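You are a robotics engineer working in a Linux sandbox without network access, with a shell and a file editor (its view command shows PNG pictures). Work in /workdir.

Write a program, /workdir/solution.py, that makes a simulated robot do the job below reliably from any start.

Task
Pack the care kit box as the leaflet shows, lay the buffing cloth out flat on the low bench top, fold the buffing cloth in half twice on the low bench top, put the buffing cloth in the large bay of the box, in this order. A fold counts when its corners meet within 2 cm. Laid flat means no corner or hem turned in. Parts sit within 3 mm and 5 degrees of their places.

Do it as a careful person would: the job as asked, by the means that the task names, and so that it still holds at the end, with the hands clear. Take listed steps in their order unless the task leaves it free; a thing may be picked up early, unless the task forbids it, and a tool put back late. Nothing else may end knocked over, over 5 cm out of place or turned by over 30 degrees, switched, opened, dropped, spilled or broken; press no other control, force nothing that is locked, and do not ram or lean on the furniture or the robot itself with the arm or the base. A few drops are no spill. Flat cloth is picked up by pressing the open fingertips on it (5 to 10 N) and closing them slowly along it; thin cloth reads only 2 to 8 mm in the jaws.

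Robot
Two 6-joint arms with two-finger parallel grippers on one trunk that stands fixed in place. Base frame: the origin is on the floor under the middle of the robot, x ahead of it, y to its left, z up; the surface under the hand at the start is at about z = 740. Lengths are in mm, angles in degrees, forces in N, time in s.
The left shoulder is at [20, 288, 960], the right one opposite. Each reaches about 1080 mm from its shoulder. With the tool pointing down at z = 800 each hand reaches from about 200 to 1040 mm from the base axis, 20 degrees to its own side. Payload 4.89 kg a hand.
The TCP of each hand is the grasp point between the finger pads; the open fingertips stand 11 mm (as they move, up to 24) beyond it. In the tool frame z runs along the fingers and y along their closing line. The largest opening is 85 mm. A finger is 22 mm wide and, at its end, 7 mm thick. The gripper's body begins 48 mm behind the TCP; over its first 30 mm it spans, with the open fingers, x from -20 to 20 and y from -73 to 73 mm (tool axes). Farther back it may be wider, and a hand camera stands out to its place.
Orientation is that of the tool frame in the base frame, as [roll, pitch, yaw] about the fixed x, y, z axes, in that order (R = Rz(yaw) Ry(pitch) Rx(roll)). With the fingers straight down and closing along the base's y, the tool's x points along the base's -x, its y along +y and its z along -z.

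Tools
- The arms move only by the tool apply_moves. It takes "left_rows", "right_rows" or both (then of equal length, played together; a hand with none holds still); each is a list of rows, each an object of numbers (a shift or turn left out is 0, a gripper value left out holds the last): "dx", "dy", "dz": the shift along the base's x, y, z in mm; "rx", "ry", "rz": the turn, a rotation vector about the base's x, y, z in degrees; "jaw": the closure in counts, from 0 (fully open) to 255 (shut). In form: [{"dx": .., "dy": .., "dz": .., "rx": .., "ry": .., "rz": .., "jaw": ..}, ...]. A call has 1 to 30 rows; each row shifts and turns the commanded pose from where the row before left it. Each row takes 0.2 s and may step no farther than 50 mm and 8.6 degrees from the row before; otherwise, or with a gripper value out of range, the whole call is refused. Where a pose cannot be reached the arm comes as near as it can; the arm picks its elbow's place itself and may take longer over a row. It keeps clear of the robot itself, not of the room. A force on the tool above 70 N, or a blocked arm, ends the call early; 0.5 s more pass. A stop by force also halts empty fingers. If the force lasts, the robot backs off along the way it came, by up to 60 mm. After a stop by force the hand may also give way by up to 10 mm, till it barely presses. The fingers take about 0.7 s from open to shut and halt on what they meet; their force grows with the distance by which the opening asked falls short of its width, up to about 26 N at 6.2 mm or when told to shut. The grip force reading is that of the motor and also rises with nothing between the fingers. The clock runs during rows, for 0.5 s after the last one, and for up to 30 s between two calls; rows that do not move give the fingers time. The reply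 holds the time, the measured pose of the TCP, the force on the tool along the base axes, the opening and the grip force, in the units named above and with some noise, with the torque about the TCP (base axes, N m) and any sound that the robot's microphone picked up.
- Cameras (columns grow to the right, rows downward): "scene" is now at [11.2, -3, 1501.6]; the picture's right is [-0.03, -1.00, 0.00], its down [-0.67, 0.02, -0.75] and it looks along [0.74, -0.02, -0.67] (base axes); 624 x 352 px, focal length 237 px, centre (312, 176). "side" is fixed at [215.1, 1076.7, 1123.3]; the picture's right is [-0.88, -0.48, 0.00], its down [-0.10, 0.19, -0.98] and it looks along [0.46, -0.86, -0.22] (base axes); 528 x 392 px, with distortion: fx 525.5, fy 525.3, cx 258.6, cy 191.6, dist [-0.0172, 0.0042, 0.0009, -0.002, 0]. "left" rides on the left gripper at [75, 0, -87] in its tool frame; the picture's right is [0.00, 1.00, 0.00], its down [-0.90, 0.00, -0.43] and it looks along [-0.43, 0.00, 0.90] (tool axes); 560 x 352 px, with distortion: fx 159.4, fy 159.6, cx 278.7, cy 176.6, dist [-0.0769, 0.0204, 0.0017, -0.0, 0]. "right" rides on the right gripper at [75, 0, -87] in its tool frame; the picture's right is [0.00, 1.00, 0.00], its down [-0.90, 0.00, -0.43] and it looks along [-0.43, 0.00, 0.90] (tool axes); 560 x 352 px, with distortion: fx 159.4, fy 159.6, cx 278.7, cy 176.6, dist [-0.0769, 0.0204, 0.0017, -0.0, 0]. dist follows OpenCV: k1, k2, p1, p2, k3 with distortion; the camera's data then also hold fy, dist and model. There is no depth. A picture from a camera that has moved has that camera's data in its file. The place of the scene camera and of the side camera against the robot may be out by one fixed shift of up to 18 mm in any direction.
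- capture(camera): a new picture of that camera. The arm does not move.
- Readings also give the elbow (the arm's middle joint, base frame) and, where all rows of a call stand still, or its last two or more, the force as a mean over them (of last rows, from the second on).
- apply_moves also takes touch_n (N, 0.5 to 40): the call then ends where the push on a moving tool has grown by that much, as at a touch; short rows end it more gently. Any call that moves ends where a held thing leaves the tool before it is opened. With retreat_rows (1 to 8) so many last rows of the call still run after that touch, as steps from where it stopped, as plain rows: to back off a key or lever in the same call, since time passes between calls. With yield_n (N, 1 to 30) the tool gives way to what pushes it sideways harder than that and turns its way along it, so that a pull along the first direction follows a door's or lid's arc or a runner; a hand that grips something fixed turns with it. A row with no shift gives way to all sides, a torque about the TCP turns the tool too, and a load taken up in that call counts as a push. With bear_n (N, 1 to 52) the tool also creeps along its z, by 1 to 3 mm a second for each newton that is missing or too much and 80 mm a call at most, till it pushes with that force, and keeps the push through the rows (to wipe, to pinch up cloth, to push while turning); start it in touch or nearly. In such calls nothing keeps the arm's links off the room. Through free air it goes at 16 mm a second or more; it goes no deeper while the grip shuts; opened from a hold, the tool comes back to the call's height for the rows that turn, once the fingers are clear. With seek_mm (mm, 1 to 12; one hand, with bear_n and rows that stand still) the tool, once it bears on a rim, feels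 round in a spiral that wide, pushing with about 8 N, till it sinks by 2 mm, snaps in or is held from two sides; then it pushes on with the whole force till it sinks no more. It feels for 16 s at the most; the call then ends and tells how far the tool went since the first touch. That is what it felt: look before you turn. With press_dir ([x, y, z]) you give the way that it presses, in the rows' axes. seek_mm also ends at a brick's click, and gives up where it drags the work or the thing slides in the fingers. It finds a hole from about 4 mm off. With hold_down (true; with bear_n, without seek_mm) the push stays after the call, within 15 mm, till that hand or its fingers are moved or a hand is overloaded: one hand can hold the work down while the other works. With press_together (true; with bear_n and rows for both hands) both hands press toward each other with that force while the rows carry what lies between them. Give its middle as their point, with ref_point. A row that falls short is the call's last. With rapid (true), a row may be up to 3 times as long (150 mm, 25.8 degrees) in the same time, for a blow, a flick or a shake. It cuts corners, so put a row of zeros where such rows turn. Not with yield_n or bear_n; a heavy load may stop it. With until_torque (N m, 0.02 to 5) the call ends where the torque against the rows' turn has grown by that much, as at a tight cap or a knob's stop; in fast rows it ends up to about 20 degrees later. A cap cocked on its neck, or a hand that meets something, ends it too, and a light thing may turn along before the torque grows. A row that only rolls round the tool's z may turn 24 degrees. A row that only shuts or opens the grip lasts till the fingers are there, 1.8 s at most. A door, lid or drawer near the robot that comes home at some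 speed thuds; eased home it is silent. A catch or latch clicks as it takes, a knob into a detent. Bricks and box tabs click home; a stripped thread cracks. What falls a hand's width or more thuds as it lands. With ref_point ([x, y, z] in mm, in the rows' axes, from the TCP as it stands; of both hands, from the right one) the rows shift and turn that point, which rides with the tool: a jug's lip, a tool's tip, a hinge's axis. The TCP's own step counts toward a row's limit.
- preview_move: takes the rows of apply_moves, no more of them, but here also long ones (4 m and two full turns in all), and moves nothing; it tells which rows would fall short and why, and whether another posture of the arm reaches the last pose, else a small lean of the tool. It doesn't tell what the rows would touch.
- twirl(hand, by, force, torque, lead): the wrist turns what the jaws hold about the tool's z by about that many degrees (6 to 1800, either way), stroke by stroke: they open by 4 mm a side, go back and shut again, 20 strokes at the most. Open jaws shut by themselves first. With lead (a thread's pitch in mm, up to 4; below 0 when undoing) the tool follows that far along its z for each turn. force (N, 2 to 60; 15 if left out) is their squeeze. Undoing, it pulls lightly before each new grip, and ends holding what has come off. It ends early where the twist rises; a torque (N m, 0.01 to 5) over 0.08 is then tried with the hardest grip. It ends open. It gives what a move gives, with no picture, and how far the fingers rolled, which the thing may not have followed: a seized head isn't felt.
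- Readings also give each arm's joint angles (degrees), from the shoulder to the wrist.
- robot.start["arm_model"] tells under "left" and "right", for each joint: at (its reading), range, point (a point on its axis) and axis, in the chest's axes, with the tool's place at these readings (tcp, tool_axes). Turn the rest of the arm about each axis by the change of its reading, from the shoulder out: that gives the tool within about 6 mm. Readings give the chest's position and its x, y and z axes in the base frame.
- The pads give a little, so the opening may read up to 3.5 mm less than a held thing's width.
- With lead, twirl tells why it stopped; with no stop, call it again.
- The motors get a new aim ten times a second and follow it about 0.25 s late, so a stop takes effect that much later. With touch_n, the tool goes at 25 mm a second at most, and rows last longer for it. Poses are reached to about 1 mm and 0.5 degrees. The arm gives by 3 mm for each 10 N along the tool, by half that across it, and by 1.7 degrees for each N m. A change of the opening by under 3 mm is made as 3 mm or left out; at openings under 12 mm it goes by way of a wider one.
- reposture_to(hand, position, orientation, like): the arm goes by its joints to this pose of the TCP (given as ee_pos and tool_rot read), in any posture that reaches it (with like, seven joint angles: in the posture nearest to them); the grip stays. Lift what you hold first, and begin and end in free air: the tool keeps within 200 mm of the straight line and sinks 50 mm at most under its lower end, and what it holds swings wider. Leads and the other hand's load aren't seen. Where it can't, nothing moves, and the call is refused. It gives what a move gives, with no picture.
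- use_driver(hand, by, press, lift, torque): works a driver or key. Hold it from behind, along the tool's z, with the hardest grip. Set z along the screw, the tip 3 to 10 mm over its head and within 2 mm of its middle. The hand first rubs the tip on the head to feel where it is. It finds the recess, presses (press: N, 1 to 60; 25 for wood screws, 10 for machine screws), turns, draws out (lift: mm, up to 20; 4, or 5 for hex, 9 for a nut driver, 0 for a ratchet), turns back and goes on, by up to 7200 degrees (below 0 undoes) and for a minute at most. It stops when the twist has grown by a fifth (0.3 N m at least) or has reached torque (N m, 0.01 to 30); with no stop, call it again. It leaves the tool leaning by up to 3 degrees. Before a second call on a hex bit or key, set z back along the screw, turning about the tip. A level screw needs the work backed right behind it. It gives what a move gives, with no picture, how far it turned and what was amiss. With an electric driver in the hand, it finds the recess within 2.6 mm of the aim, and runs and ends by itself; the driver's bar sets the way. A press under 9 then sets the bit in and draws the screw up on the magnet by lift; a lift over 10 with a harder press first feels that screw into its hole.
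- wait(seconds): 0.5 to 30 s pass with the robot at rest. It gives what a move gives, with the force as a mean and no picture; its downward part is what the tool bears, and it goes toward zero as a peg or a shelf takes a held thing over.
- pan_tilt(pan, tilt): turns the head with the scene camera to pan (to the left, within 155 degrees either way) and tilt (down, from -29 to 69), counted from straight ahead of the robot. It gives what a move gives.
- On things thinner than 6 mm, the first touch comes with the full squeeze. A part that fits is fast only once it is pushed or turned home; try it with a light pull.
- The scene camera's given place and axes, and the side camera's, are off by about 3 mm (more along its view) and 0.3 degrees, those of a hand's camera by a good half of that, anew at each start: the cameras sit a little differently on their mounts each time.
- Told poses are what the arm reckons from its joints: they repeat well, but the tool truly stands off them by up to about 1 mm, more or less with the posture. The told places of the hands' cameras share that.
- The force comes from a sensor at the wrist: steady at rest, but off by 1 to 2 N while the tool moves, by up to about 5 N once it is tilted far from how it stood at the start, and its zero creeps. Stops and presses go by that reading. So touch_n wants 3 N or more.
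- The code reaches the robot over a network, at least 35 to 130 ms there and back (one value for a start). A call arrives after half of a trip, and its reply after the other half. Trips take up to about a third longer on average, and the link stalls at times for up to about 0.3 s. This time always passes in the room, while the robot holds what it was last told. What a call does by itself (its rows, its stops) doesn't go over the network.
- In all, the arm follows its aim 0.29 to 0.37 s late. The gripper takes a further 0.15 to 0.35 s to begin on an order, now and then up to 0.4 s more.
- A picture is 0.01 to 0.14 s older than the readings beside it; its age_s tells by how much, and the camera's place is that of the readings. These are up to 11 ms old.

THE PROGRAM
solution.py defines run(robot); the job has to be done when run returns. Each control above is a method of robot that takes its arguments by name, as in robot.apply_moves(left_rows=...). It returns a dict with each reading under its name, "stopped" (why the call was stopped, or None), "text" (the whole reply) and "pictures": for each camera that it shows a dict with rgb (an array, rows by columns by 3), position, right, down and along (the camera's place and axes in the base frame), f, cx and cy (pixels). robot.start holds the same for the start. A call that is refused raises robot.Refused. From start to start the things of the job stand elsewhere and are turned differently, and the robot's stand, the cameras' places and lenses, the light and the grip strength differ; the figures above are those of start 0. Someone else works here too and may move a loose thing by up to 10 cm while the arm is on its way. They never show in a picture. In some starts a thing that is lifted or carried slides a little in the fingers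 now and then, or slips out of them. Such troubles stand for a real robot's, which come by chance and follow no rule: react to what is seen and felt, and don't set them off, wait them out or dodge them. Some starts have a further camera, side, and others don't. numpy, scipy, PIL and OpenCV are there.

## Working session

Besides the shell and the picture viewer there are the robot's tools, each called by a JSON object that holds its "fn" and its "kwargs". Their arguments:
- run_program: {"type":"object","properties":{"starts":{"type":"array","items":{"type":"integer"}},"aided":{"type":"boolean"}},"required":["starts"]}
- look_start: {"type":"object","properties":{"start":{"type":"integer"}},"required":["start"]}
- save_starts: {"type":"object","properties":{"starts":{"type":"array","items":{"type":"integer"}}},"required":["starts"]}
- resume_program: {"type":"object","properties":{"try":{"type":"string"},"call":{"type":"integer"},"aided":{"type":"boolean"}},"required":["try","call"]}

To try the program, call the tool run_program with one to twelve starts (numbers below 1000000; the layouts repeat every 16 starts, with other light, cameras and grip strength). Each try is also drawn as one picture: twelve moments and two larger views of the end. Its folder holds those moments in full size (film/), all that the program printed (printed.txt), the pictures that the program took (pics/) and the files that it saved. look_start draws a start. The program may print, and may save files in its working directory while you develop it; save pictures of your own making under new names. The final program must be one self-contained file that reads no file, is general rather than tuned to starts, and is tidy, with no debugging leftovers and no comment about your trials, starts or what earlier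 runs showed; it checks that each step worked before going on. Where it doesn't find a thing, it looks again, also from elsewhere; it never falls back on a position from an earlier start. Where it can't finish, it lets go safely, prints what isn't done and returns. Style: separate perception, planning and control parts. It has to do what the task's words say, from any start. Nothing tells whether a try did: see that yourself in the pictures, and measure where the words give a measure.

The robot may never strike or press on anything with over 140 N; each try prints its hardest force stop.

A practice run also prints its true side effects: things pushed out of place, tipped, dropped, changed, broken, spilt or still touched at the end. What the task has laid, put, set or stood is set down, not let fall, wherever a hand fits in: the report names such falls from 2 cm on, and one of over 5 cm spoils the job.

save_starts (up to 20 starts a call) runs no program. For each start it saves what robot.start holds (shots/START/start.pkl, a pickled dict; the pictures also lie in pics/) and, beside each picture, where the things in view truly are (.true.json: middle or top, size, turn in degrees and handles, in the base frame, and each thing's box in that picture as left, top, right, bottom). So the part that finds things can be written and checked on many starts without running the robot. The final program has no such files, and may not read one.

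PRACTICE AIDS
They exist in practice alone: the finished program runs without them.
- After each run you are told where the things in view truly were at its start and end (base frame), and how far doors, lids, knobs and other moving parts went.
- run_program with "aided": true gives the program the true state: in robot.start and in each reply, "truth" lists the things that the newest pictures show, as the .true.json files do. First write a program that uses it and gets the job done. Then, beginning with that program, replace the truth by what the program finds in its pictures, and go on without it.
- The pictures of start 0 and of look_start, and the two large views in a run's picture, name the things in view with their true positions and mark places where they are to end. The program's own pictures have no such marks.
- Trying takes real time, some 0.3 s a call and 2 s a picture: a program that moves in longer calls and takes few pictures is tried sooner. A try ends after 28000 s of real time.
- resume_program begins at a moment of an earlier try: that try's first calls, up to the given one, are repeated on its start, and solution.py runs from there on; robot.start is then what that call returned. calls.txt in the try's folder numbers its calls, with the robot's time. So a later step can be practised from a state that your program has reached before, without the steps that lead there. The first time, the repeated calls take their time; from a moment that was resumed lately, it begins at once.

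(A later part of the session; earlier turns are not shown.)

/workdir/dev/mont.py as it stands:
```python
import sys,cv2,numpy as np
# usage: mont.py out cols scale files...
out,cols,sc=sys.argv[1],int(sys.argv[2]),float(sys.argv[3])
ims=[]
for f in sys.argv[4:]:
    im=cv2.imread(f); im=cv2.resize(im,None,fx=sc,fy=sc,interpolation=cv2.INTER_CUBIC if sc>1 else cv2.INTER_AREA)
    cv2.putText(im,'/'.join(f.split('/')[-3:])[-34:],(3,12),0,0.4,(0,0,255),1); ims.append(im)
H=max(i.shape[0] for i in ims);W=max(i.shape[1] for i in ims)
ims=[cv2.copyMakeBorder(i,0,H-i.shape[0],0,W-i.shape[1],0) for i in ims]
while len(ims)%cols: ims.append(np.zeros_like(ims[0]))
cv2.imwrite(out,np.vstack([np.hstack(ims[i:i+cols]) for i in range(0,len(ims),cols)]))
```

{"fn": "run_program", "kwargs": {"starts": [0], "aided": true}}

```text
start 0: the program ran to its end; ended at 27 s after 24 calls; force stops 0; side effects: care cloth is still touched; picture: runs/005_start0/film.png
truly, at the start (base frame, mm): care kit box middle [812.0, 246.0, 756.0], turned 163.0 degrees; box divider middle [658.0, -471.0, 762.0], turned -105.0 degrees; well rack middle [750.0, -535.0, 767.0], turned -90.0 degrees; board oil bottle middle [959.0, -512.0, 794.0], turned 79.0 degrees; beeswax tin middle [847.0, -463.0, 769.0], turned 2.0 degrees; wax applicator middle [919.0, -368.0, 754.0], turned 153.0 degrees; sanding cork middle [904.0, -493.0, 776.0], turned -40.0 degrees; buffing cloth middle [836.0, -201.0, 757.0], its own corners [[710.0, -202.0, 743.0], [812.0, -231.0, 741.0], [938.0, -119.0, 741.0], [830.0, -276.0, 741.0]], 27% lying open; low bench top top [1010.0, -200.0, 740.0], turned -90.0 degrees; large bay of the box top [821.0, 276.0, 746.0], turned 163.0 degrees; care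 kit job board middle [805.0, -535.0, 750.0], turned -90.0 degrees
truly, at the end (base frame, mm): care kit box middle [812.0, 246.0, 756.0], turned 163.0 degrees; box divider middle [658.0, -471.0, 762.0], turned -105.0 degrees; well rack middle [750.0, -535.0, 767.0], turned -90.0 degrees; board oil bottle middle [959.0, -512.0, 794.0], turned 79.0 degrees; beeswax tin middle [847.0, -463.0, 769.0], turned 2.0 degrees; wax applicator middle [919.0, -368.0, 754.0], turned 153.0 degrees; sanding cork middle [904.0, -493.0, 776.0], turned -40.0 degrees; buffing cloth middle [685.0, -75.0, 1022.0], its own corners [[704.0, -46.0, 1182.0], [689.0, -44.0, 951.0], [687.0, -80.0, 827.0], [710.0, -67.0, 971.0]], 12% lying open; low bench top top [1010.0, -200.0, 740.0], turned -90.0 degrees; large bay of the box top [821.0, 276.0, 746.0], turned 163.0 degrees
sked; the commanded pose now lies on the row's line, as far along as the tool got
touch t 5.8 [728.0, -200.1, 757.3] [180.0, -0.1, -179.9] F [-0.3, 0.7, 1.7] open 65.3 0.2 wall 11
pinch t 11.6 [727.7, -200.3, 763.7] [-180.0, 0.0, 179.8] F [-1.4, -0.2, 7.3] open 1.9 26.1 wall 31
lift t 13.6 [760.2, -199.6, 897.0] [-180.0, -0.1, 179.8] F [-0.4, 0.1, -0.7] open 1.6 25.9 wall 40
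 {'centre': [840.0, -204.0, 778.0], 'corners': [[938.0, -119.0, 741.0], [737.0, -180.0, 753.0], [823.0, -276.0, 741.0], [974.0, -222.0, 758.0]], 'top_z': 915.0, 'own_corners': [[753.0, -200.0, 879.0], [806.0, -232.0, 741.0], [938.0, -119.0, 741.0], [823.0, -276.0, 741.0]], 'lies_open': 0.29}
lift t 17.3 [700.1, -49.7, 1199.5] [-180.0, 0.2, -179.8] F [-0.4, 0.3, -0.3] open 1.6 25.7 wall 52
 {'centre': [725.0, -43.0, 1022.0], 'corners': [[731.0, 37.0, 912.0], [672.0, -6.0, 941.0], [735.0, -111.0, 950.0], [783.0, -102.0, 929.0]], 'top_z': 1216.0, 'own_corners': [[693.0, -50.0, 1181.0], [705.0, -65.0, 947.0], [721.0, -42.0, 828.0], [701.0, -39.0, 973.0]], 'lies_open': 0.12}
 {'centre': [726.0, -46.0, 1022.0], 'corners': [[737.0, 30.0, 910.0], [672.0, -6.0, 941.0], [732.0, -115.0, 951.0], [779.0, -107.0, 929.0]], 'top_z': 1216.0, 'own_corners': [[693.0, -51.0, 1181.0], [705.0, -66.0, 947.0], [723.0, -43.0, 828.0], [702.0, -40.0, 973.0]], 'lies_open': 0.12}
turn t 22.2 [700.3, -49.7, 1200.2] [-180.0, 0.3, 135.2] F [0.1, -0.1, -0.8] open 1.6 25.8 wall 67
 {'centre': [722.0, -66.0, 1022.0], 'corners': [[714.0, -5.0, 941.0], [674.0, -117.0, 951.0], [712.0, -144.0, 928.0], [786.0, -24.0, 911.0]], 'top_z': 1215.0, 'own_corners': [[695.0, -46.0, 1183.0], [694.0, -70.0, 948.0], [726.0, -59.0, 829.0], [713.0, -48.0, 973.0]], 'lies_open': 0.11}
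turn t 24.4 [700.2, -49.8, 1200.0] [179.9, -0.2, 90.0] F [-0.2, 0.0, -0.2] open 1.6 25.8 wall 75
 {'centre': [704.0, -77.0, 1022.0], 'corners': [[740.0, -22.0, 943.0], [631.0, -90.0, 945.0], [637.0, -126.0, 928.0], [780.0, -83.0, 911.0]], 'top_z': 1214.0, 'own_corners': [[700.0, -44.0, 1182.0], [685.0, -62.0, 949.0], [708.0, -76.0, 827.0], [717.0, -61.0, 972.0]], 'lies_open': 0.11}
turn t 26.5 [700.1, -49.8, 1200.3] [-179.6, 0.1, 44.6] F [-0.3, 0.2, -0.1] open 1.6 25.5 wall 83
 {'centre': [685.0, -75.0, 1021.0], 'corners': [[628.0, -26.0, 944.0], [605.0, -54.0, 926.0], [721.0, -143.0, 912.0], [751.0, -75.0, 943.0]], 'top_z': 1214.0, 'own_corners': [[704.0, -46.0, 1182.0], [690.0, -44.0, 951.0], [688.0, -80.0, 827.0], [710.0, -68.0, 971.0]], 'lies_open': 0.11}
```

```bash
cd /workdir; P=runs/005_start0/pics;  python3 dev/mont.py pics/b.png 3 0.9 $(ls $P/*right.png | tail -2) $(ls $P/*side.png | tail -6) $(ls $P/*scene.png | tail -1)
```

```text
(no output)
```

View /workdir/pics/b.png

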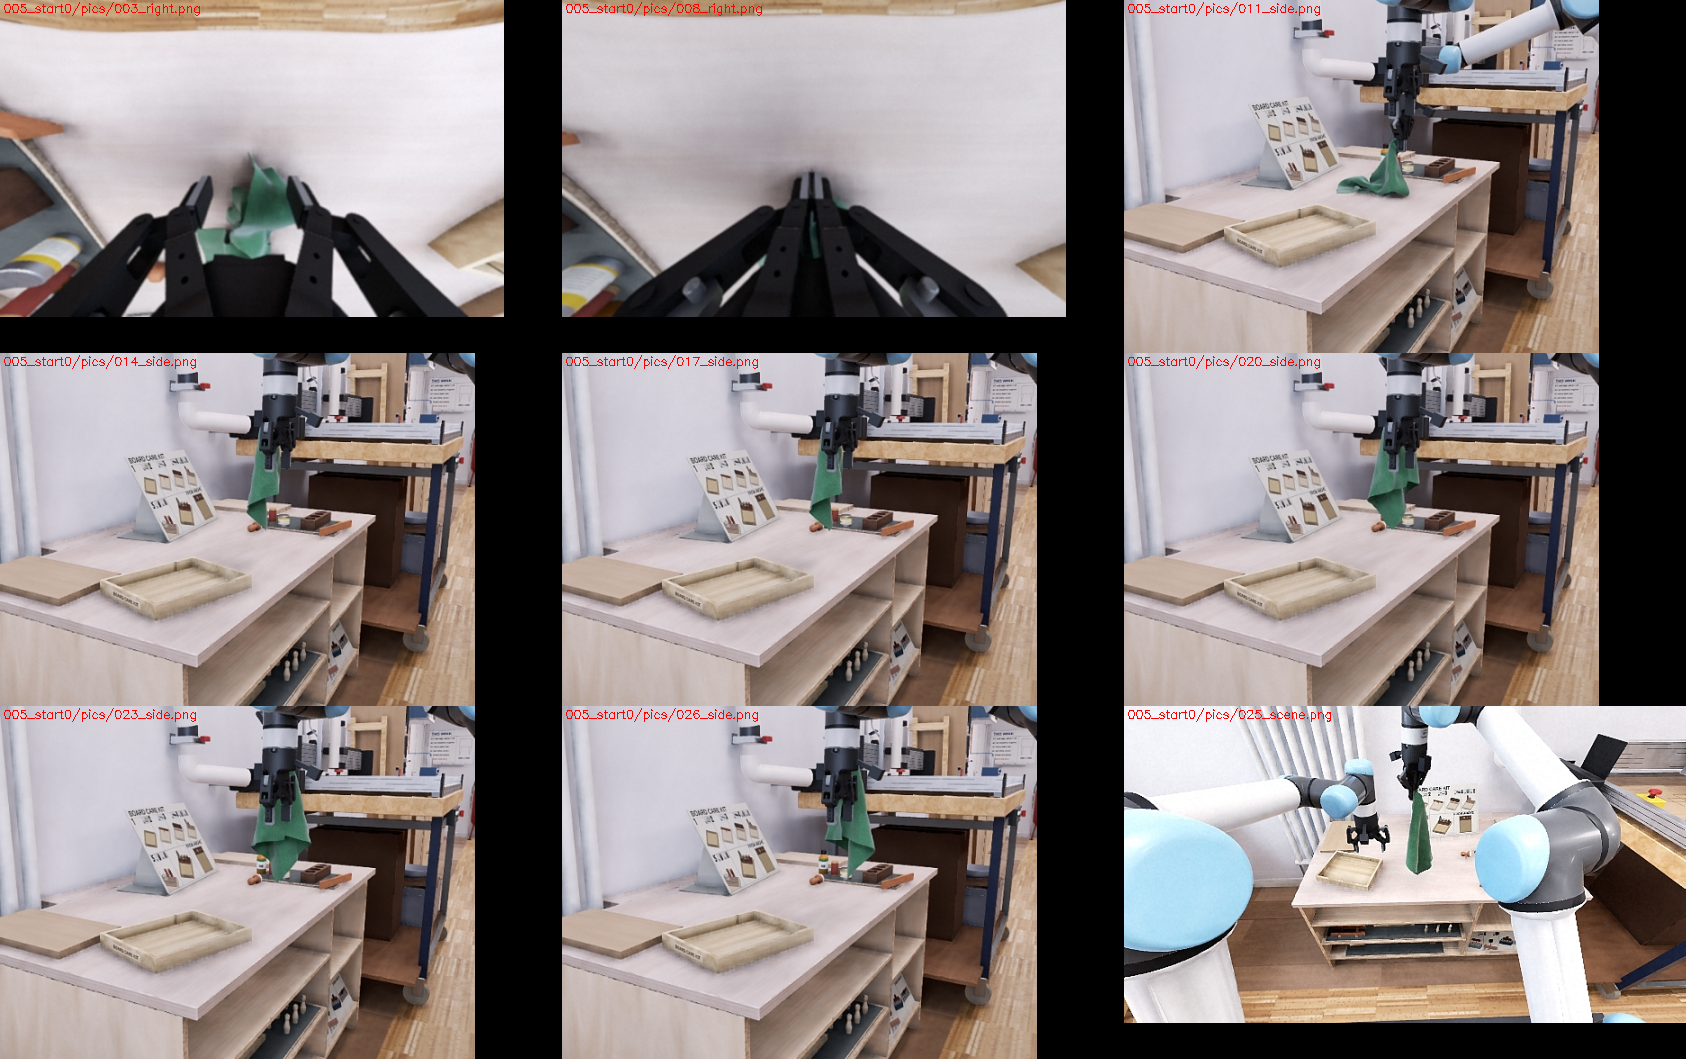

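```bash
cd /workdir
cat > dev/p00_head.py <<'EOF'
"""Packs the care kit box, then spreads the buffing cloth, folds it twice and lays it in the large bay."""
import itertools
import math
from dataclasses import dataclass, field

import cv2
import numpy as np
from scipy import ndimage, optimize
from scipy.spatial.transform import Rotation

# ======================================================================================
# Geometry (mm, degrees, base frame)
# ======================================================================================
HANDS = ("left", "right")
X, Y, Z = np.eye(3)
DOWN = np.diag([-1.0, 1.0, -1.0])       # fingers straight down, camera on the robot's side


class Failed(Exception):
    """A step could not be done."""


def vec(*values):
    return np.array(values, float)


def unit(v):
    v = np.asarray(v, float)
    return v / max(np.linalg.norm(v), 1e-12)


def norm(v):
    return float(np.linalg.norm(v))


def at_height(p, z):
    return vec(p[0], p[1], z)


def heading(degrees):
    return vec(math.cos(math.radians(degrees)), math.sin(math.radians(degrees)), 0)


def bearing(v):
    return math.degrees(math.atan2(v[1], v[0]))


def wrap(degrees, period=360.0):
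    return (degrees + period / 2) % period - period / 2


def turn(rotvec):
    return cv2.Rodrigues(np.radians(np.asarray(rotvec, float)))[0]


def turn_of(matrix):
    return np.degrees(Rotation.from_matrix(matrix).as_rotvec())


def angle_between(a, b):
    return math.degrees(math.acos(np.clip(unit(a) @ unit(b), -1, 1)))


def frame_from(z, y):
    """Rotation whose z axis is z and whose y axis is as near to y as it can be."""
    z = unit(z)
    y = unit(y - (y @ z) * z)
    return np.column_stack([np.cross(y, z), y, z])


@dataclass
class Pose:
    p: np.ndarray
    R: np.ndarray

    def __matmul__(self, other):
        return Pose(self.p + self.R @ other.p, self.R @ other.R)

    def inverse(self):
        return Pose(-self.R.T @ self.p, self.R.T)

    def to_world(self, points):
        return np.asarray(points, float) @ self.R.T + self.p

    def to_local(self, points):
        return (np.asarray(points, float) - self.p) @ self.R

    def shifted(self, shift):
        return Pose(self.p + shift, self.R)

    def raised(self, height):
        return self.shifted(height * Z)

    def backed(self, distance):
        return self.shifted(-distance * self.R[:, 2])

    def toward(self, other, share):
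        return Pose(self.p + share * (other.p - self.p), turn(share * turn_of(other.R @ self.R.T)) @ self.R)


def tool_down(p, yaw=0.0, lean=None):
    """Tool pose with the fingers down, turned by yaw; lean tips the fingers that way, by its length in degrees."""
    R = turn(yaw * Z) @ DOWN
    if lean is not None:
        R = turn(np.cross(lean, Z)) @ R
    return Pose(np.asarray(p, float), R)

EOF
cat > dev/p30_kin.py <<'EOF'

class Kinematics:
    """One arm's joints, from the model that the robot gives at the start."""
    ACTIVE = [0, 1, 3, 4, 5, 6]
    MARGIN = vec(5, 5, 14, 5, 5, 4)

    def __init__(self, start, hand):
        model = start["arm_model"][hand]
        chest = Pose(vec(*start["chest position"]), np.array(start["chest axes"], float).T)
        pick = lambda key: np.array(model[key], float)[self.ACTIVE]
        self.rest, self.range = pick("at"), pick("range")
        self.points = chest.to_world(pick("point"))
        self.axes = np.array([chest.R @ unit(a) for a in pick("axis")])
        axes = Rotation.from_matrix(np.array(model["tool_axes"], float).T).as_matrix()
        self.tool = chest @ Pose(vec(*model["tcp"]), axes)
        self.base = self.points[0]

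    def forward(self, joints):
        """The tool's pose, and a point on and the direction of each joint's axis."""
        link, points, axes = Pose(np.zeros(3), np.eye(3)), [], []
        for point, axis, angle in zip(self.points, self.axes, joints - self.rest):
            points.append(link.to_world(point))
            axes.append(link.R @ axis)
            R = turn(axis * angle)
            link = link @ Pose(point - R @ point, R)
        return link @ self.tool, np.array(points), np.array(axes)

    def solve(self, pose):
        """Joint angles for a tool pose, in the arm's usual posture, or None if it is out of reach."""
        joints = self.rest.copy()
        joints[0] += self.axes[0, 2] * wrap(bearing(pose.p - self.base) - bearing(self.tool.p - self.base))
        for _ in range(40):
            now, points, axes = self.forward(joints)
            swing = np.cross(now.R[:, 2], pose.R[:, 2])
            swing = unit(swing) * math.radians(angle_between(now.R[:, 2], pose.R[:, 2]))
            error = np.r_[pose.p - now.p, 300 * swing]
            if norm(error) < 0.3:
                roll = turn_of(pose.R @ now.R.T) @ axes[5]
                joints[5] = wrap(joints[5] + roll)
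                inside = (joints >= self.range[:, 0] + self.MARGIN) & (joints <= self.range[:, 1] - self.MARGIN)
                return joints if inside.all() and 15 < joints[4] < 165 else None
            across = axes[:5] - np.outer(axes[:5] @ now.R[:, 2], now.R[:, 2])
            jacobian = np.hstack([np.cross(axes[:5], now.p - points[:5]), 300 * across]).T
            step = np.degrees(np.linalg.solve(jacobian.T @ jacobian + 25 * np.eye(5), jacobian.T @ error))
            joints[:5] += step * min(1.0, 20 / max(np.abs(step).max(), 1e-9))
            joints[2] = max(joints[2], 3.0)
        return None

    def reaches(self, *poses):
        return all(self.solve(pose) is not None for pose in poses)

EOF
cat > dev/p40_ctl.py <<'EOF'

class Body:
    """The robot's two arms and its cameras."""
    ROW_MM, ROW_DEG, ROWS_PER_CALL = 45.0, 8.0, 29
    GIVE = vec(0.15, 0.15, 0.3)         # mm per N, along the tool's axes

    def __init__(self, robot):
        self.robot = robot
        self.reading = robot.start
        self.arms = {hand: Kinematics(robot.start, hand) for hand in HANDS}

    def pose(self, hand):
        angles = self.reading[hand + "_tool_rot"]
        return Pose(vec(*self.reading[hand + "_ee_pos"]), Rotation.from_euler("xyz", angles, degrees=True).as_matrix())

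    def aim(self, hand):
        """The commanded pose: the measured one plus what the arm gives under a load."""
        pose, force = self.pose(hand), self.force(hand)
        if norm(force) < 3:
            return pose
        return pose.shifted(-pose.R @ (self.GIVE * (pose.R.T @ force)))

    def joints(self, hand):
        return np.array(self.reading[hand + "_joint angles"], float)[Kinematics.ACTIVE]

    def force(self, hand):
        return vec(*self.reading.get(hand + "_mean force", self.reading[hand + "_ft_force"]))

    def opening(self, hand):
        return self.reading[hand + "_opening"]

    def squeeze(self, hand):
        return self.reading[hand + "_finger_force"]

    def send(self, rows, **options):
        """Plays rows ({hand: list}); returns why it stopped early, or None."""
        self.reading = self.robot.apply_moves(**{hand + "_rows": r for hand, r in rows.items()}, **options)
        return self.reading["stopped"]

    def follow(self, paths, step=ROW_MM, jaw=None, **options):
        """Moves each hand through its poses ({hand: list}, of equal length) in straight lines, together."""
        rows = {hand: [] for hand in paths}
        now = {hand: self.aim(hand) for hand in paths}
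        for goals in zip(*paths.values()):
            legs = {hand: np.r_[goal.p - now[hand].p, turn_of(goal.R @ now[hand].R.T)] for hand, goal in zip(paths, goals)}
            count = max(math.ceil(max(norm(leg[:3]) / step, norm(leg[3:]) / self.ROW_DEG, 1e-6)) for leg in legs.values())
            for hand, leg in legs.items():
                row = dict(zip(("dx", "dy", "dz", "rx", "ry", "rz"), map(float, leg / count)))
                rows[hand] += [dict(row) for _ in range(count)]
            now = dict(zip(paths, goals))
        for hand in rows:
            if jaw is not None:
                rows[hand][0]["jaw"] = jaw_counts(jaw)
            rows[hand].append({})
        total = len(next(iter(rows.values())))
        for first in range(0, total, self.ROWS_PER_CALL):
            stopped = self.send({hand: r[first:first + self.ROWS_PER_CALL] for hand, r in rows.items()}, **options)
            if stopped:
                return stopped
        return None

    def move(self, hand, *poses, **options):
        return self.follow({hand: list(poses)}, **options)

    def sweep(self, hand, goal, start=None):
        """Poses on the straight line to a goal that turn the wrist the way its joints allow."""
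        arm = self.arms[hand]
        first = self.joints(hand) if start is None else arm.solve(start)
        start = start or self.pose(hand)
        last = arm.solve(goal)
        if first is None or last is None:
            return [goal]
        count = math.ceil(abs(last[5] - first[5]) / 40 + 1e-6)
        shares = np.arange(1, count) / count
        return [Pose(start.p + s * (goal.p - start.p), arm.forward(first + s * (last - first))[0].R) for s in shares] + [goal]

    def set_jaw(self, hand, opening):
        return self.send({hand: [{"jaw": jaw_counts(opening)}, {}, {}]})

    def wait(self, seconds=0.5):
        self.reading = self.robot.wait(seconds=seconds)


def jaw_counts(opening):
    return int(round(np.clip((85 - opening) * 2.95, 0, 255))) if opening > 0 else 255

EOF
cat > dev/x_util.py <<'EOF'
import time, pickle
T0=time.time()
def st(b,h,tag=''):
    L=b.reading; print(tag,'t',L['time_s'],h,L[h+'_ee_pos'],L[h+'_tool_rot'],'F',b.force(h),'open',L[h+'_opening'],L[h+'_finger_force'],'STOP' if L['stopped'] else '','wall %.0f'%(time.time()-T0))
def tcloth(b,tag='',cam='scene'):
    r=b.robot.capture(camera=cam)
    for t in r.get('truth') or []:
        if 'cloth' in t['name']:
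            print(tag,'CLOTH',[[int(v) for v in c] for c in t['own_corners']],'top',t['top_z'],'open',t['lies_open'],{k:v for k,v in t.items() if k not in('name','box','own_corners','top_z','lies_open','corners','centre')}); return np.array(t['own_corners'])
def shot(b,cam,name=None):
    r=b.robot.capture(camera=cam)
    if name: pickle.dump((r['pictures'][cam],r.get('truth'),b.reading),open(name+'.pkl','wb'))
    return r['pictures'][cam]
EOF
cat > dev/build.sh <<'EOF'
#!/bin/bash
# build.sh [exp files...]: concatenates the parts (and experiment files) into solution.py
cd /workdir; cat dev/p[0-9]*.py "$@" > solution.py; python3 -c "import ast;ast.parse(open('solution.py').read())"
EOF
chmod +x dev/build.sh; dev/build.sh; python3 - <<'EOF'
import sys,pickle,time; sys.path.insert(0,'/workdir')
from solution import *
d=pickle.load(open('/workdir/shots/0/start.pkl','rb'))
K=Kinematics(d,'right'); KL=Kinematics(d,'left')
t=time.time()
print(K.solve(tool_down([920,-135,765],0,lean=10*X)), 'vs 10.3, 67.0, 43.8, 120.5, 91.6, 10.2',time.time()-t)
print(K.solve(tool_down([1040,-300,1000],0,lean=35*X)),'vs -1.0, 59.4, 35.9, 130.5, 89.5, -0.7')
for z in (765,850,1000,1100):
  for tilt in (0,10,20,30,45,60,90):
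    r=700
    dv=heading(-35)
    while KL.solve(tool_down(at_height(KL.base+dv*r,z),-35,lean=tilt*dv)) is not None: r+=5
    print(z,tilt,r-5,end=' | ')
  print()
EOF
```

```text
[ 10.31881819  66.99318354  43.96098123 120.80178086  91.78081068
  10.15983251] vs 10.3, 67.0, 43.8, 120.5, 91.6, 10.2 0.0015552043914794922
[ -0.94452765  59.63104356  35.39180322 130.02515223  89.45565326
  -0.77873455] vs -1.0, 59.4, 35.9, 130.5, 89.5, -0.7
765 0 915 | 765 10 955 | 765 20 995 | 765 30 1025 | 765 45 1055 | 765 60 1060 | 765 90 1005 | 
850 0 905 | 850 10 950 | 850 20 990 | 850 30 1025 | 850 45 1060 | 850 60 1075 | 850 90 1030 | 
1000 0 865 | 1000 10 915 | 1000 20 960 | 1000 30 1000 | 1000 45 1045 | 1000 60 1075 | 1000 90 1055 | 
1100 0 820 | 1100 10 875 | 1100 20 920 | 1100 30 970 | 1100 45 1025 | 1100 60 1060 | 1100 90 1060 | 
```

```bash
cd /workdir; cat >> dev/x_util.py <<'EOF'
def mkbody(robot,s=0):
    if 'arm_model' not in robot.start:
        d=pickle.load(open('/workdir/shots/%d/start.pkl'%s,'rb'))
        class F: start=d
        b=Body(F); b.robot=robot; b.reading=robot.start
        if 'left_ee_pos' not in b.reading: b.wait()
        return b
    return Body(robot)
def pinch(b,h,pose,opening=30,n=2,force=6):
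    # pose: tool pose with p at fingertip contact point on the table
    tip=pose.backed(22)
    b.move(h,*b.sweep(h,tip.raised(60)),jaw=opening)
    b.move(h,tip.raised(12))
    b.move(h,tip.raised(-15),touch_n=4); st(b,h,'touch')
    j0=jaw_counts(opening)
    b.send({h:[dict(jaw=int(j)) for j in np.linspace(j0,255,n+1)[1:]]+[{}]},bear_n=force,press_dir=[0,0,-1]); st(b,h,'pinch')
EOF
cat > dev/e1.py <<'EOF'
def run(robot):
    b=mkbody(robot)
    b.move('left',tool_down([660,-100,900],-20))
    pinch(b,'left',tool_down([728,-200,741],-20,lean=8*heading(-40)),opening=50)
    b.move('left',b.pose('left').raised(50).shifted(vec(-30,60,0)),step=25); st(b,'left')
    c=tcloth(b)
    d=unit(vec(-0.7,-0.7,0))
    b.move('right',tool_down([800,-300,900],0)); shot(b,'right')
    pinch(b,'right',tool_down(at_height(c[3]-22*d,741),45),opening=28)
    shot(b,'right')
    b.follow({'left':[tool_down([700,-60,900],-20)],'right':[tool_down([740,-270,900],45)]},step=25); st(b,'right'); tcloth(b)
    b.follow({'left':[tool_down([720,-30,1080],-45)],'right':[tool_down([720,-250,1080],45)]},step=25); st(b,'right');st(b,'left'); tcloth(b); shot(b,'side')
    b.follow({'left':[tool_down([720,-25,1080],-90)],'right':[tool_down([720,-255,1080],90)]},step=25); st(b,'right');st(b,'left'); tcloth(b); shot(b,'side')
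    b.wait()
EOF
dev/build.sh dev/x_util.py dev/e1.py
```

```text
(no output)
```

{"fn": "run_program", "kwargs": {"starts": [0], "aided": true}}

```text
start 0: the program ran to its end; ended at 29 s after 23 calls; force stops 0; side effects: care cloth is still touched; picture: runs/006_start0/film.png
truly, at the start (base frame, mm): care kit box middle [812.0, 246.0, 756.0], turned 163.0 degrees; box divider middle [658.0, -471.0, 762.0], turned -105.0 degrees; well rack middle [750.0, -535.0, 767.0], turned -90.0 degrees; board oil bottle middle [959.0, -512.0, 794.0], turned 79.0 degrees; beeswax tin middle [847.0, -463.0, 769.0], turned 2.0 degrees; wax applicator middle [919.0, -368.0, 754.0], turned 153.0 degrees; sanding cork middle [904.0, -493.0, 776.0], turned -40.0 degrees; buffing cloth middle [836.0, -201.0, 757.0], its own corners [[710.0, -202.0, 743.0], [812.0, -231.0, 741.0], [938.0, -119.0, 741.0], [830.0, -276.0, 741.0]], 27% lying open; low bench top top [1010.0, -200.0, 740.0], turned -90.0 degrees; large bay of the box top [821.0, 276.0, 746.0], turned 163.0 degrees; care kit job board middle [805.0, -535.0, 750.0], turned -90.0 degrees
truly, at the end (base frame, mm): care kit box middle [812.0, 246.0, 756.0], turned 163.0 degrees; box divider middle [658.0, -471.0, 762.0], turned -105.0 degrees; well rack middle [750.0, -535.0, 767.0], turned -90.0 degrees; board oil bottle middle [959.0, -512.0, 794.0], turned 79.0 degrees; beeswax tin middle [847.0, -463.0, 769.0], turned 2.0 degrees; wax applicator middle [919.0, -368.0, 754.0], turned 153.0 degrees; sanding cork middle [904.0, -493.0, 776.0], turned -40.0 degrees; buffing cloth middle [728.0, -32.0, 873.0], its own corners [[689.0, -13.0, 1060.0], [713.0, -1.0, 775.0], [752.0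, -95.0, 741.0], [671.0, 14.0, 844.0]], 9% lying open; low bench top top [1010.0, -200.0, 740.0], turned -90.0 degrees; large bay of the box top [821.0, 276.0, 746.0], turned 163.0 degrees; care kit job board middle [805.0, -535.0, 750.0], turned -90.0 degrees
touch t 6.7 left [726.0, -198.2, 765.5] [-177.4, 7.8, 159.9] F [ 0.  -0.7  1.2] open 50.6 0.0 STOP wall 12
pinch t 9.2 left [726.6, -198.6, 767.2] [-177.3, 7.8, 160.0] F [-0.33  0.72  5.42] open 1.6 23.8  wall 21
 t 10.9 left [696.1, -138.3, 814.8] [-177.3, 7.7, 160.0] F [ 0.6 -0.1 -0.4] open 1.6 24.0  wall 28
 CLOTH [[667, -156, 796], [790, -217, 741], [943, -122, 741], [822, -281, 741]] top 801.0 open 0.3 {}
touch t 18.4 right [838.7, -265.3, 764.3] [-179.8, 0.2, -135.2] F [-0.2  0.   2.1] open 28.8 0.0 STOP wall 50
pinch t 20.8 right [838.6, -265.4, 764.6] [-179.8, 0.4, -135.2] F [-0.63 -0.51  6.26] open 0.6 25.9  wall 58
 t 23.2 right [739.4, -269.7, 898.6] [180.0, -0.3, -134.7] F [ 0.2  1.6 -0.6] open 0.3 25.5  wall 70
 CLOTH [[662, -70, 883], [718, -177, 741], [934, -198, 741], [722, -291, 871]] top 887.0 open 0.37 {}
 t 25.9 right [720.0, -249.7, 1080.4] [179.8, 0.3, -135.3] F [ 0.3  1.5 -0.7] open 0.3 25.7  wall 79
 t 25.9 left [720.4, -29.4, 1080.3] [-179.9, -0.3, 134.8] F [-0.5 -1.2 -0.1] open 1.6 23.9  wall 79
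 CLOTH [[682, -17, 1062], [693, -19, 775], [730, -288, 775], [710, -275, 1060]] top 1067.0 open 0.08 {}
 t 27.5 right [720.0, -254.2, 1080.0] [180.0, 0.0, -104.5] F [-0.1  0.5 -0.1] open 0.0 20.9 STOP wall 86
 t 27.5 left [720.3, -26.4, 1080.5] [180.0, -0.1, 104.8] F [-0.5 -0.6  0.4] open 1.6 23.7 STOP wall 86
 CLOTH [[690, -15, 1060], [713, 8, 777], [752, -95, 741], [660, -2, 843]] top 1068.0 open 0.11 {}
```

```bash
cd /workdir; P=runs/006_start0/pics; cat runs/006_start0/calls.txt | tr '\n' ';'; python3 dev/mont.py pics/b.png 3 0.9 $(ls $P/*right.png | tail -2) $(ls $P/*side.png | tail -2) $(ls $P/*scene.png | tail -3|head -2)
```

```text
1 2.1 s apply_moves;2 3.9 s apply_moves;3 5.2 s apply_moves;4 6.7 s apply_moves;5 9.2 s apply_moves;6 10.9 s apply_moves;7 11.0 s capture;8 13.3 s apply_moves;9 13.4 s capture;10 15.6 s apply_moves;11 16.9 s apply_moves;12 18.4 s apply_moves;13 20.8 s apply_moves;14 20.9 s capture;15 23.2 s apply_moves;16 23.3 s capture;17 25.9 s apply_moves;18 25.9 s capture;19 26.1 s capture;20 27.5 s apply_moves;21 27.6 s capture;22 27.7 s capture;23 28.8 s wait;
```

View /workdir/pics/b.png

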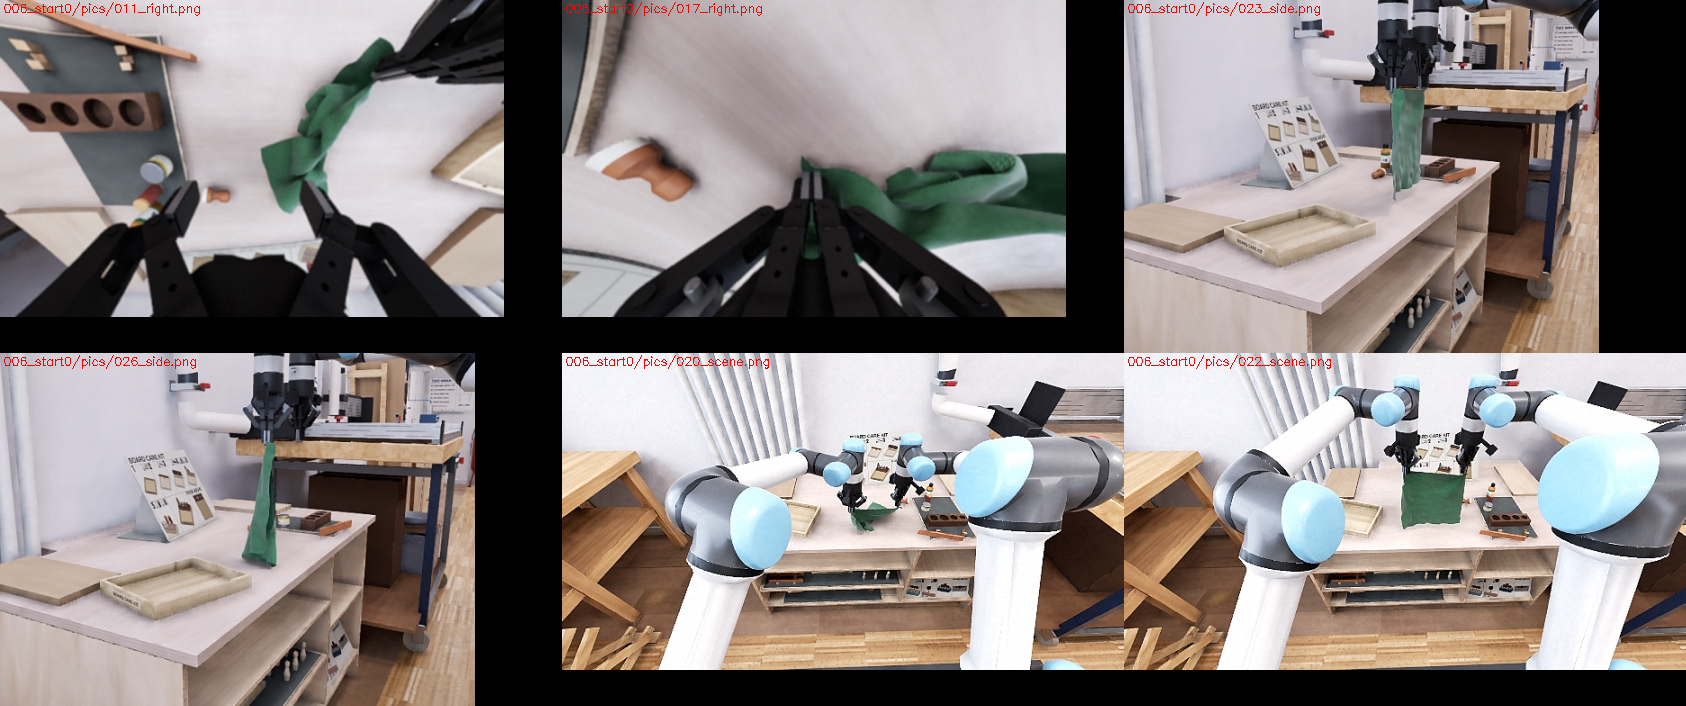

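```bash
cd /workdir; cat > dev/e2.py <<'EOF'
def tip_pose(p,yaw,lean=None): return tool_down(p,yaw,lean).backed(22)
def run(robot):
    print(list(robot.start.keys()))
    b=mkbody(robot)
    def both(x,z,lean,w=0): return {'left':[tip_pose([x,-35+w,z],-45,lean*X)],'right':[tip_pose([x,-245-w,z],45,lean*X)]}
    b.follow(both(930,1050,35),step=30); st(b,'right'); tcloth(b)
    b.follow(both(930,1000,35),step=20)
    b.follow(both(690,765,35),step=15); st(b,'right'); tcloth(b); shot(b,'side')
    b.follow(both(670,750,35),step=10); st(b,'right'); st(b,'left');tcloth(b)
    b.send({h:[{'jaw':150},{},{}] for h in HANDS}); tcloth(b)
    b.follow(both(650,800,35),step=15); tcloth(b); shot(b,'side')
    b.follow({'left':[tool_down([600,150,950])],'right':[tool_down([830,-150,980])]},jaw=85); shot(b,'right'); tcloth(b)
    b.wait()
EOF
dev/build.sh dev/x_util.py dev/e2.py
```

```text
(no output)
```

{"fn": "resume_program", "kwargs": {"try": "006_start0", "call": 17, "aided": true}}

```text
start 0: the program ran to its end; ended at 45 s after 17 calls; force stops 0; side effects: none; picture: runs/007_start0/film.png
truly, at the start (base frame, mm): care kit box middle [812.0, 246.0, 756.0], turned 163.0 degrees; box divider middle [658.0, -471.0, 762.0], turned -105.0 degrees; well rack middle [750.0, -535.0, 767.0], turned -90.0 degrees; board oil bottle middle [959.0, -512.0, 794.0], turned 79.0 degrees; beeswax tin middle [847.0, -463.0, 769.0], turned 2.0 degrees; wax applicator middle [919.0, -368.0, 754.0], turned 153.0 degrees; sanding cork middle [904.0, -493.0, 776.0], turned -40.0 degrees; buffing cloth middle [836.0, -201.0, 757.0], its own corners [[710.0, -202.0, 743.0], [812.0, -231.0, 741.0], [938.0, -119.0, 741.0], [830.0, -276.0, 741.0]], 27% lying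 open; low bench top top [1010.0, -200.0, 740.0], turned -90.0 degrees; large bay of the box top [821.0, 276.0, 746.0], turned 163.0 degrees; care kit job board middle [805.0, -535.0, 750.0], turned -90.0 degrees
truly, at the end (base frame, mm): care kit box middle [812.0, 246.0, 756.0], turned 163.0 degrees; box divider middle [658.0, -471.0, 762.0], turned -105.0 degrees; well rack middle [750.0, -535.0, 767.0], turned -90.0 degrees; board oil bottle middle [959.0, -512.0, 794.0], turned 79.0 degrees; beeswax tin middle [847.0, -463.0, 769.0], turned 2.0 degrees; wax applicator middle [919.0, -368.0, 754.0], turned 153.0 degrees; sanding cork middle [904.0, -493.0, 776.0], turned -40.0 degrees; buffing cloth middle [795.0, -132.0, 743.0], its own corners [[653.0, -52.0, 741.0], [922.0, 10.0, 741.0], [945.0, -278.0, 741.0], [651.0, -270.0, 741.0]], 87% lying open; low bench top top [1010.0, -200.0, 740.0], turned -90.0 degrees; large bay of the box top [821.0, 276.0, 746.0], turned 163.0 degrees; care kit leaflet middle [1203.0, -281.0, 873.0], turned -82.0 degrees
['stopped', 'text', 'time_s', 'left_ee_pos', 'left_tool_rot', 'left_ft_force', 'left_ft_torque', 'left_opening', 'left_finger_force', 'left_joint angles', 'left_elbow', 'right_ee_pos', 'right_tool_rot', 'right_ft_force', 'right_ft_torque', 'right_opening', 'right_finger_force', 'right_joint angles', 'right_elbow', "left joints allow a turn about the tool's z of", "right joints allow a turn about the tool's z of", 'chest position', 'chest axes', 'head pan, tilt', 'truth', 'pictures', 'arm_model']
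 t 28.2 right [917.4, -245.5, 1067.4] [-153.7, 23.5, -129.4] F [ 0.  -1.7  0. ] open 0.3 25.9  wall 82
 CLOTH [[896, -28, 1032], [920, -23, 774], [940, -276, 763], [923, -271, 1048]] top 1062.0 open 0.11 {}
 t 35.4 right [678.1, -244.9, 783.8] [-153.6, 23.7, -129.3] F [ 0.5 -2.1  0.2] open 0.3 25.8  wall 107
 CLOTH [[677, -48, 756], [947, 4, 741], [940, -277, 741], [685, -270, 761]] top 778.0 open 0.82 {}
 t 37.1 right [657.9, -245.1, 768.3] [-153.5, 23.7, -129.3] F [ 0.9 -2.1  0.8] open 0.3 25.8  wall 115
 t 37.1 left [657.4, -35.0, 768.4] [153.8, 23.8, 129.0] F [ 0.5 -2.2  1.7] open 1.6 24.0  wall 115
 CLOTH [[657, -49, 745], [928, 8, 741], [951, -278, 741], [664, -270, 741]] top 765.0 open 0.86 {}
 CLOTH [[653, -57, 741], [924, 9, 741], [947, -279, 741], [651, -263, 741]] top 765.0 open 0.87 {}
 CLOTH [[653, -52, 741], [922, 10, 741], [945, -278, 741], [651, -270, 741]] top 764.0 open 0.87 {}
 CLOTH [[653, -52, 741], [922, 10, 741], [945, -278, 741], [651, -270, 741]] top 764.0 open 0.87 {}
```

```bash
cd /workdir; P=runs/007_start0/pics; cat runs/007_start0/calls.txt | tr '\n' ';'; python3 dev/mont.py pics/b.png 3 1 $(ls $P/*right.png | tail -1) $(ls $P/*side.png | tail -2) 
```

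```text
1 2.1 s apply_moves;2 3.9 s apply_moves;3 5.2 s apply_moves;4 6.7 s apply_moves;5 9.2 s apply_moves;6 10.9 s apply_moves;7 11.0 s capture;8 13.3 s apply_moves;9 13.4 s capture;10 15.6 s apply_moves;11 16.9 s apply_moves;12 18.4 s apply_moves;13 20.8 s apply_moves;14 20.9 s capture;15 23.2 s apply_moves;16 23.3 s capture;17 25.9 s apply_moves;18 28.2 s apply_moves;19 28.3 s capture;20 29.9 s apply_moves;21 35.4 s apply_moves;22 35.5 s capture;23 35.6 s capture;24 37.1 s apply_moves;25 37.2 s capture;26 39.1 s apply_moves;27 39.2 s capture;28 41.0 s apply_moves;29 41.0 s capture;30 41.1 s capture;31 43.7 s apply_moves;32 43.8 s capture;33 43.9 s capture;34 44.9 s wait;
```

View /workdir/pics/b.png

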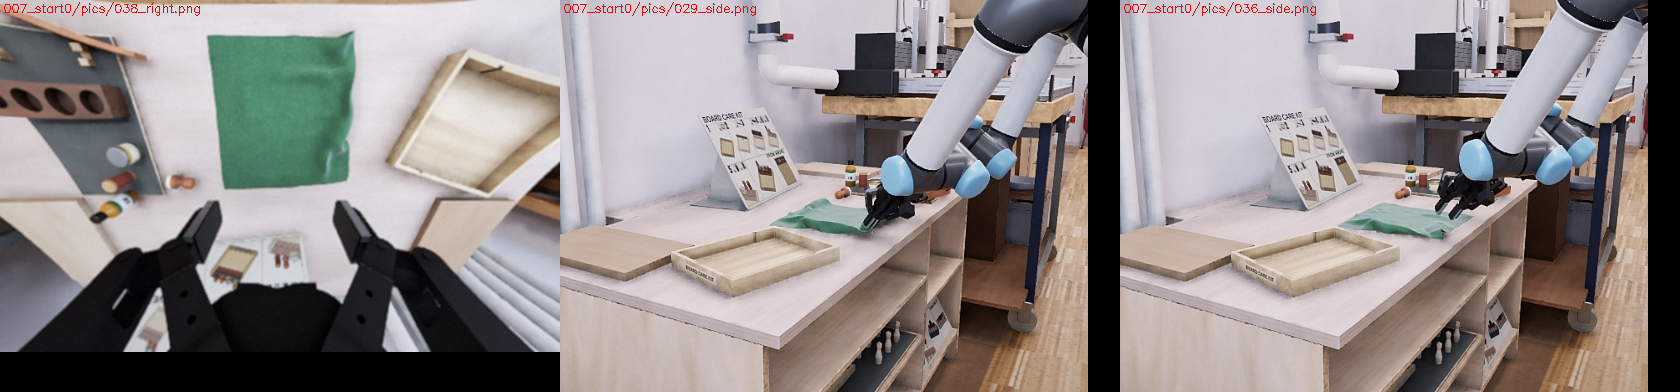

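```bash
cd /workdir; cat > dev/e3.py <<'EOF'
def cam_at(c,yaw=0,lean=None):
    R=tool_down(c,yaw,lean).R
    return Pose(np.array(c,float)-R@vec(75,0,-87),R)
def run(robot):
    b=mkbody(robot); D=[]
    def snap(h,tag):
        r=robot.capture(camera=h); D.append(dict(tag=tag,cam=h,pic=r['pictures'][h],truth=r['truth'],reading={k:v for k,v in b.reading.items() if k not in('pictures','truth','text')}))
    def T():
        out={}
        for t in robot.start['truth']+sum([d['truth'] for d in D],[]): out[t['name']]=t
        return out
    def go(h,pose): b.move(h,*b.sweep(h,pose))
    b.follow({'left':[cam_at([750,200,1130])],'right':[cam_at([720,-620,1030])]}); snap('left','lsurvey'); snap('right','rsurvey')
    for c in ([880,-620,1030],[880,-400,1030],[720,-400,1030]):
        go('right',cam_at(c)); snap('right','rsurvey')
    go('right',cam_at([760,-260,1100])); snap('right','cloth')
    for n in ('box divider','well rack','board oil bottle','beeswax tin','wax applicator','sanding cork'):
        c=vec(*T()[n]['centre'])
        for s in (-1,1):
            for ln in (0,8,16,24):
                p=cam_at([c[0]-25,c[1]+s*55,960],0,ln*X)
                if b.arms['right'].reaches(p): break
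            go('right',p); snap('right',n)
    go('right',cam_at([600,-500,1100]))
    c=vec(*T()['care kit box']['centre']); yaw=bearing(c-b.arms['left'].base)
    for dy in (0,-90,90):
        for ln in (0,8,16,24):
            p=cam_at(at_height(c-heading(yaw+dy)*30,1000 if dy==0 else 960),yaw+dy,ln*heading(yaw))
            if b.arms['left'].reaches(p): break
        go('left',p); snap('left','box')
    pickle.dump(dict(D=D,T=T(),start={k:v for k,v in robot.start.items()}),open('survey.pkl','wb'))
    print('wall',time.time()-T0)
EOF
dev/build.sh dev/x_util.py dev/e3.py
```

```text
(no output)
```

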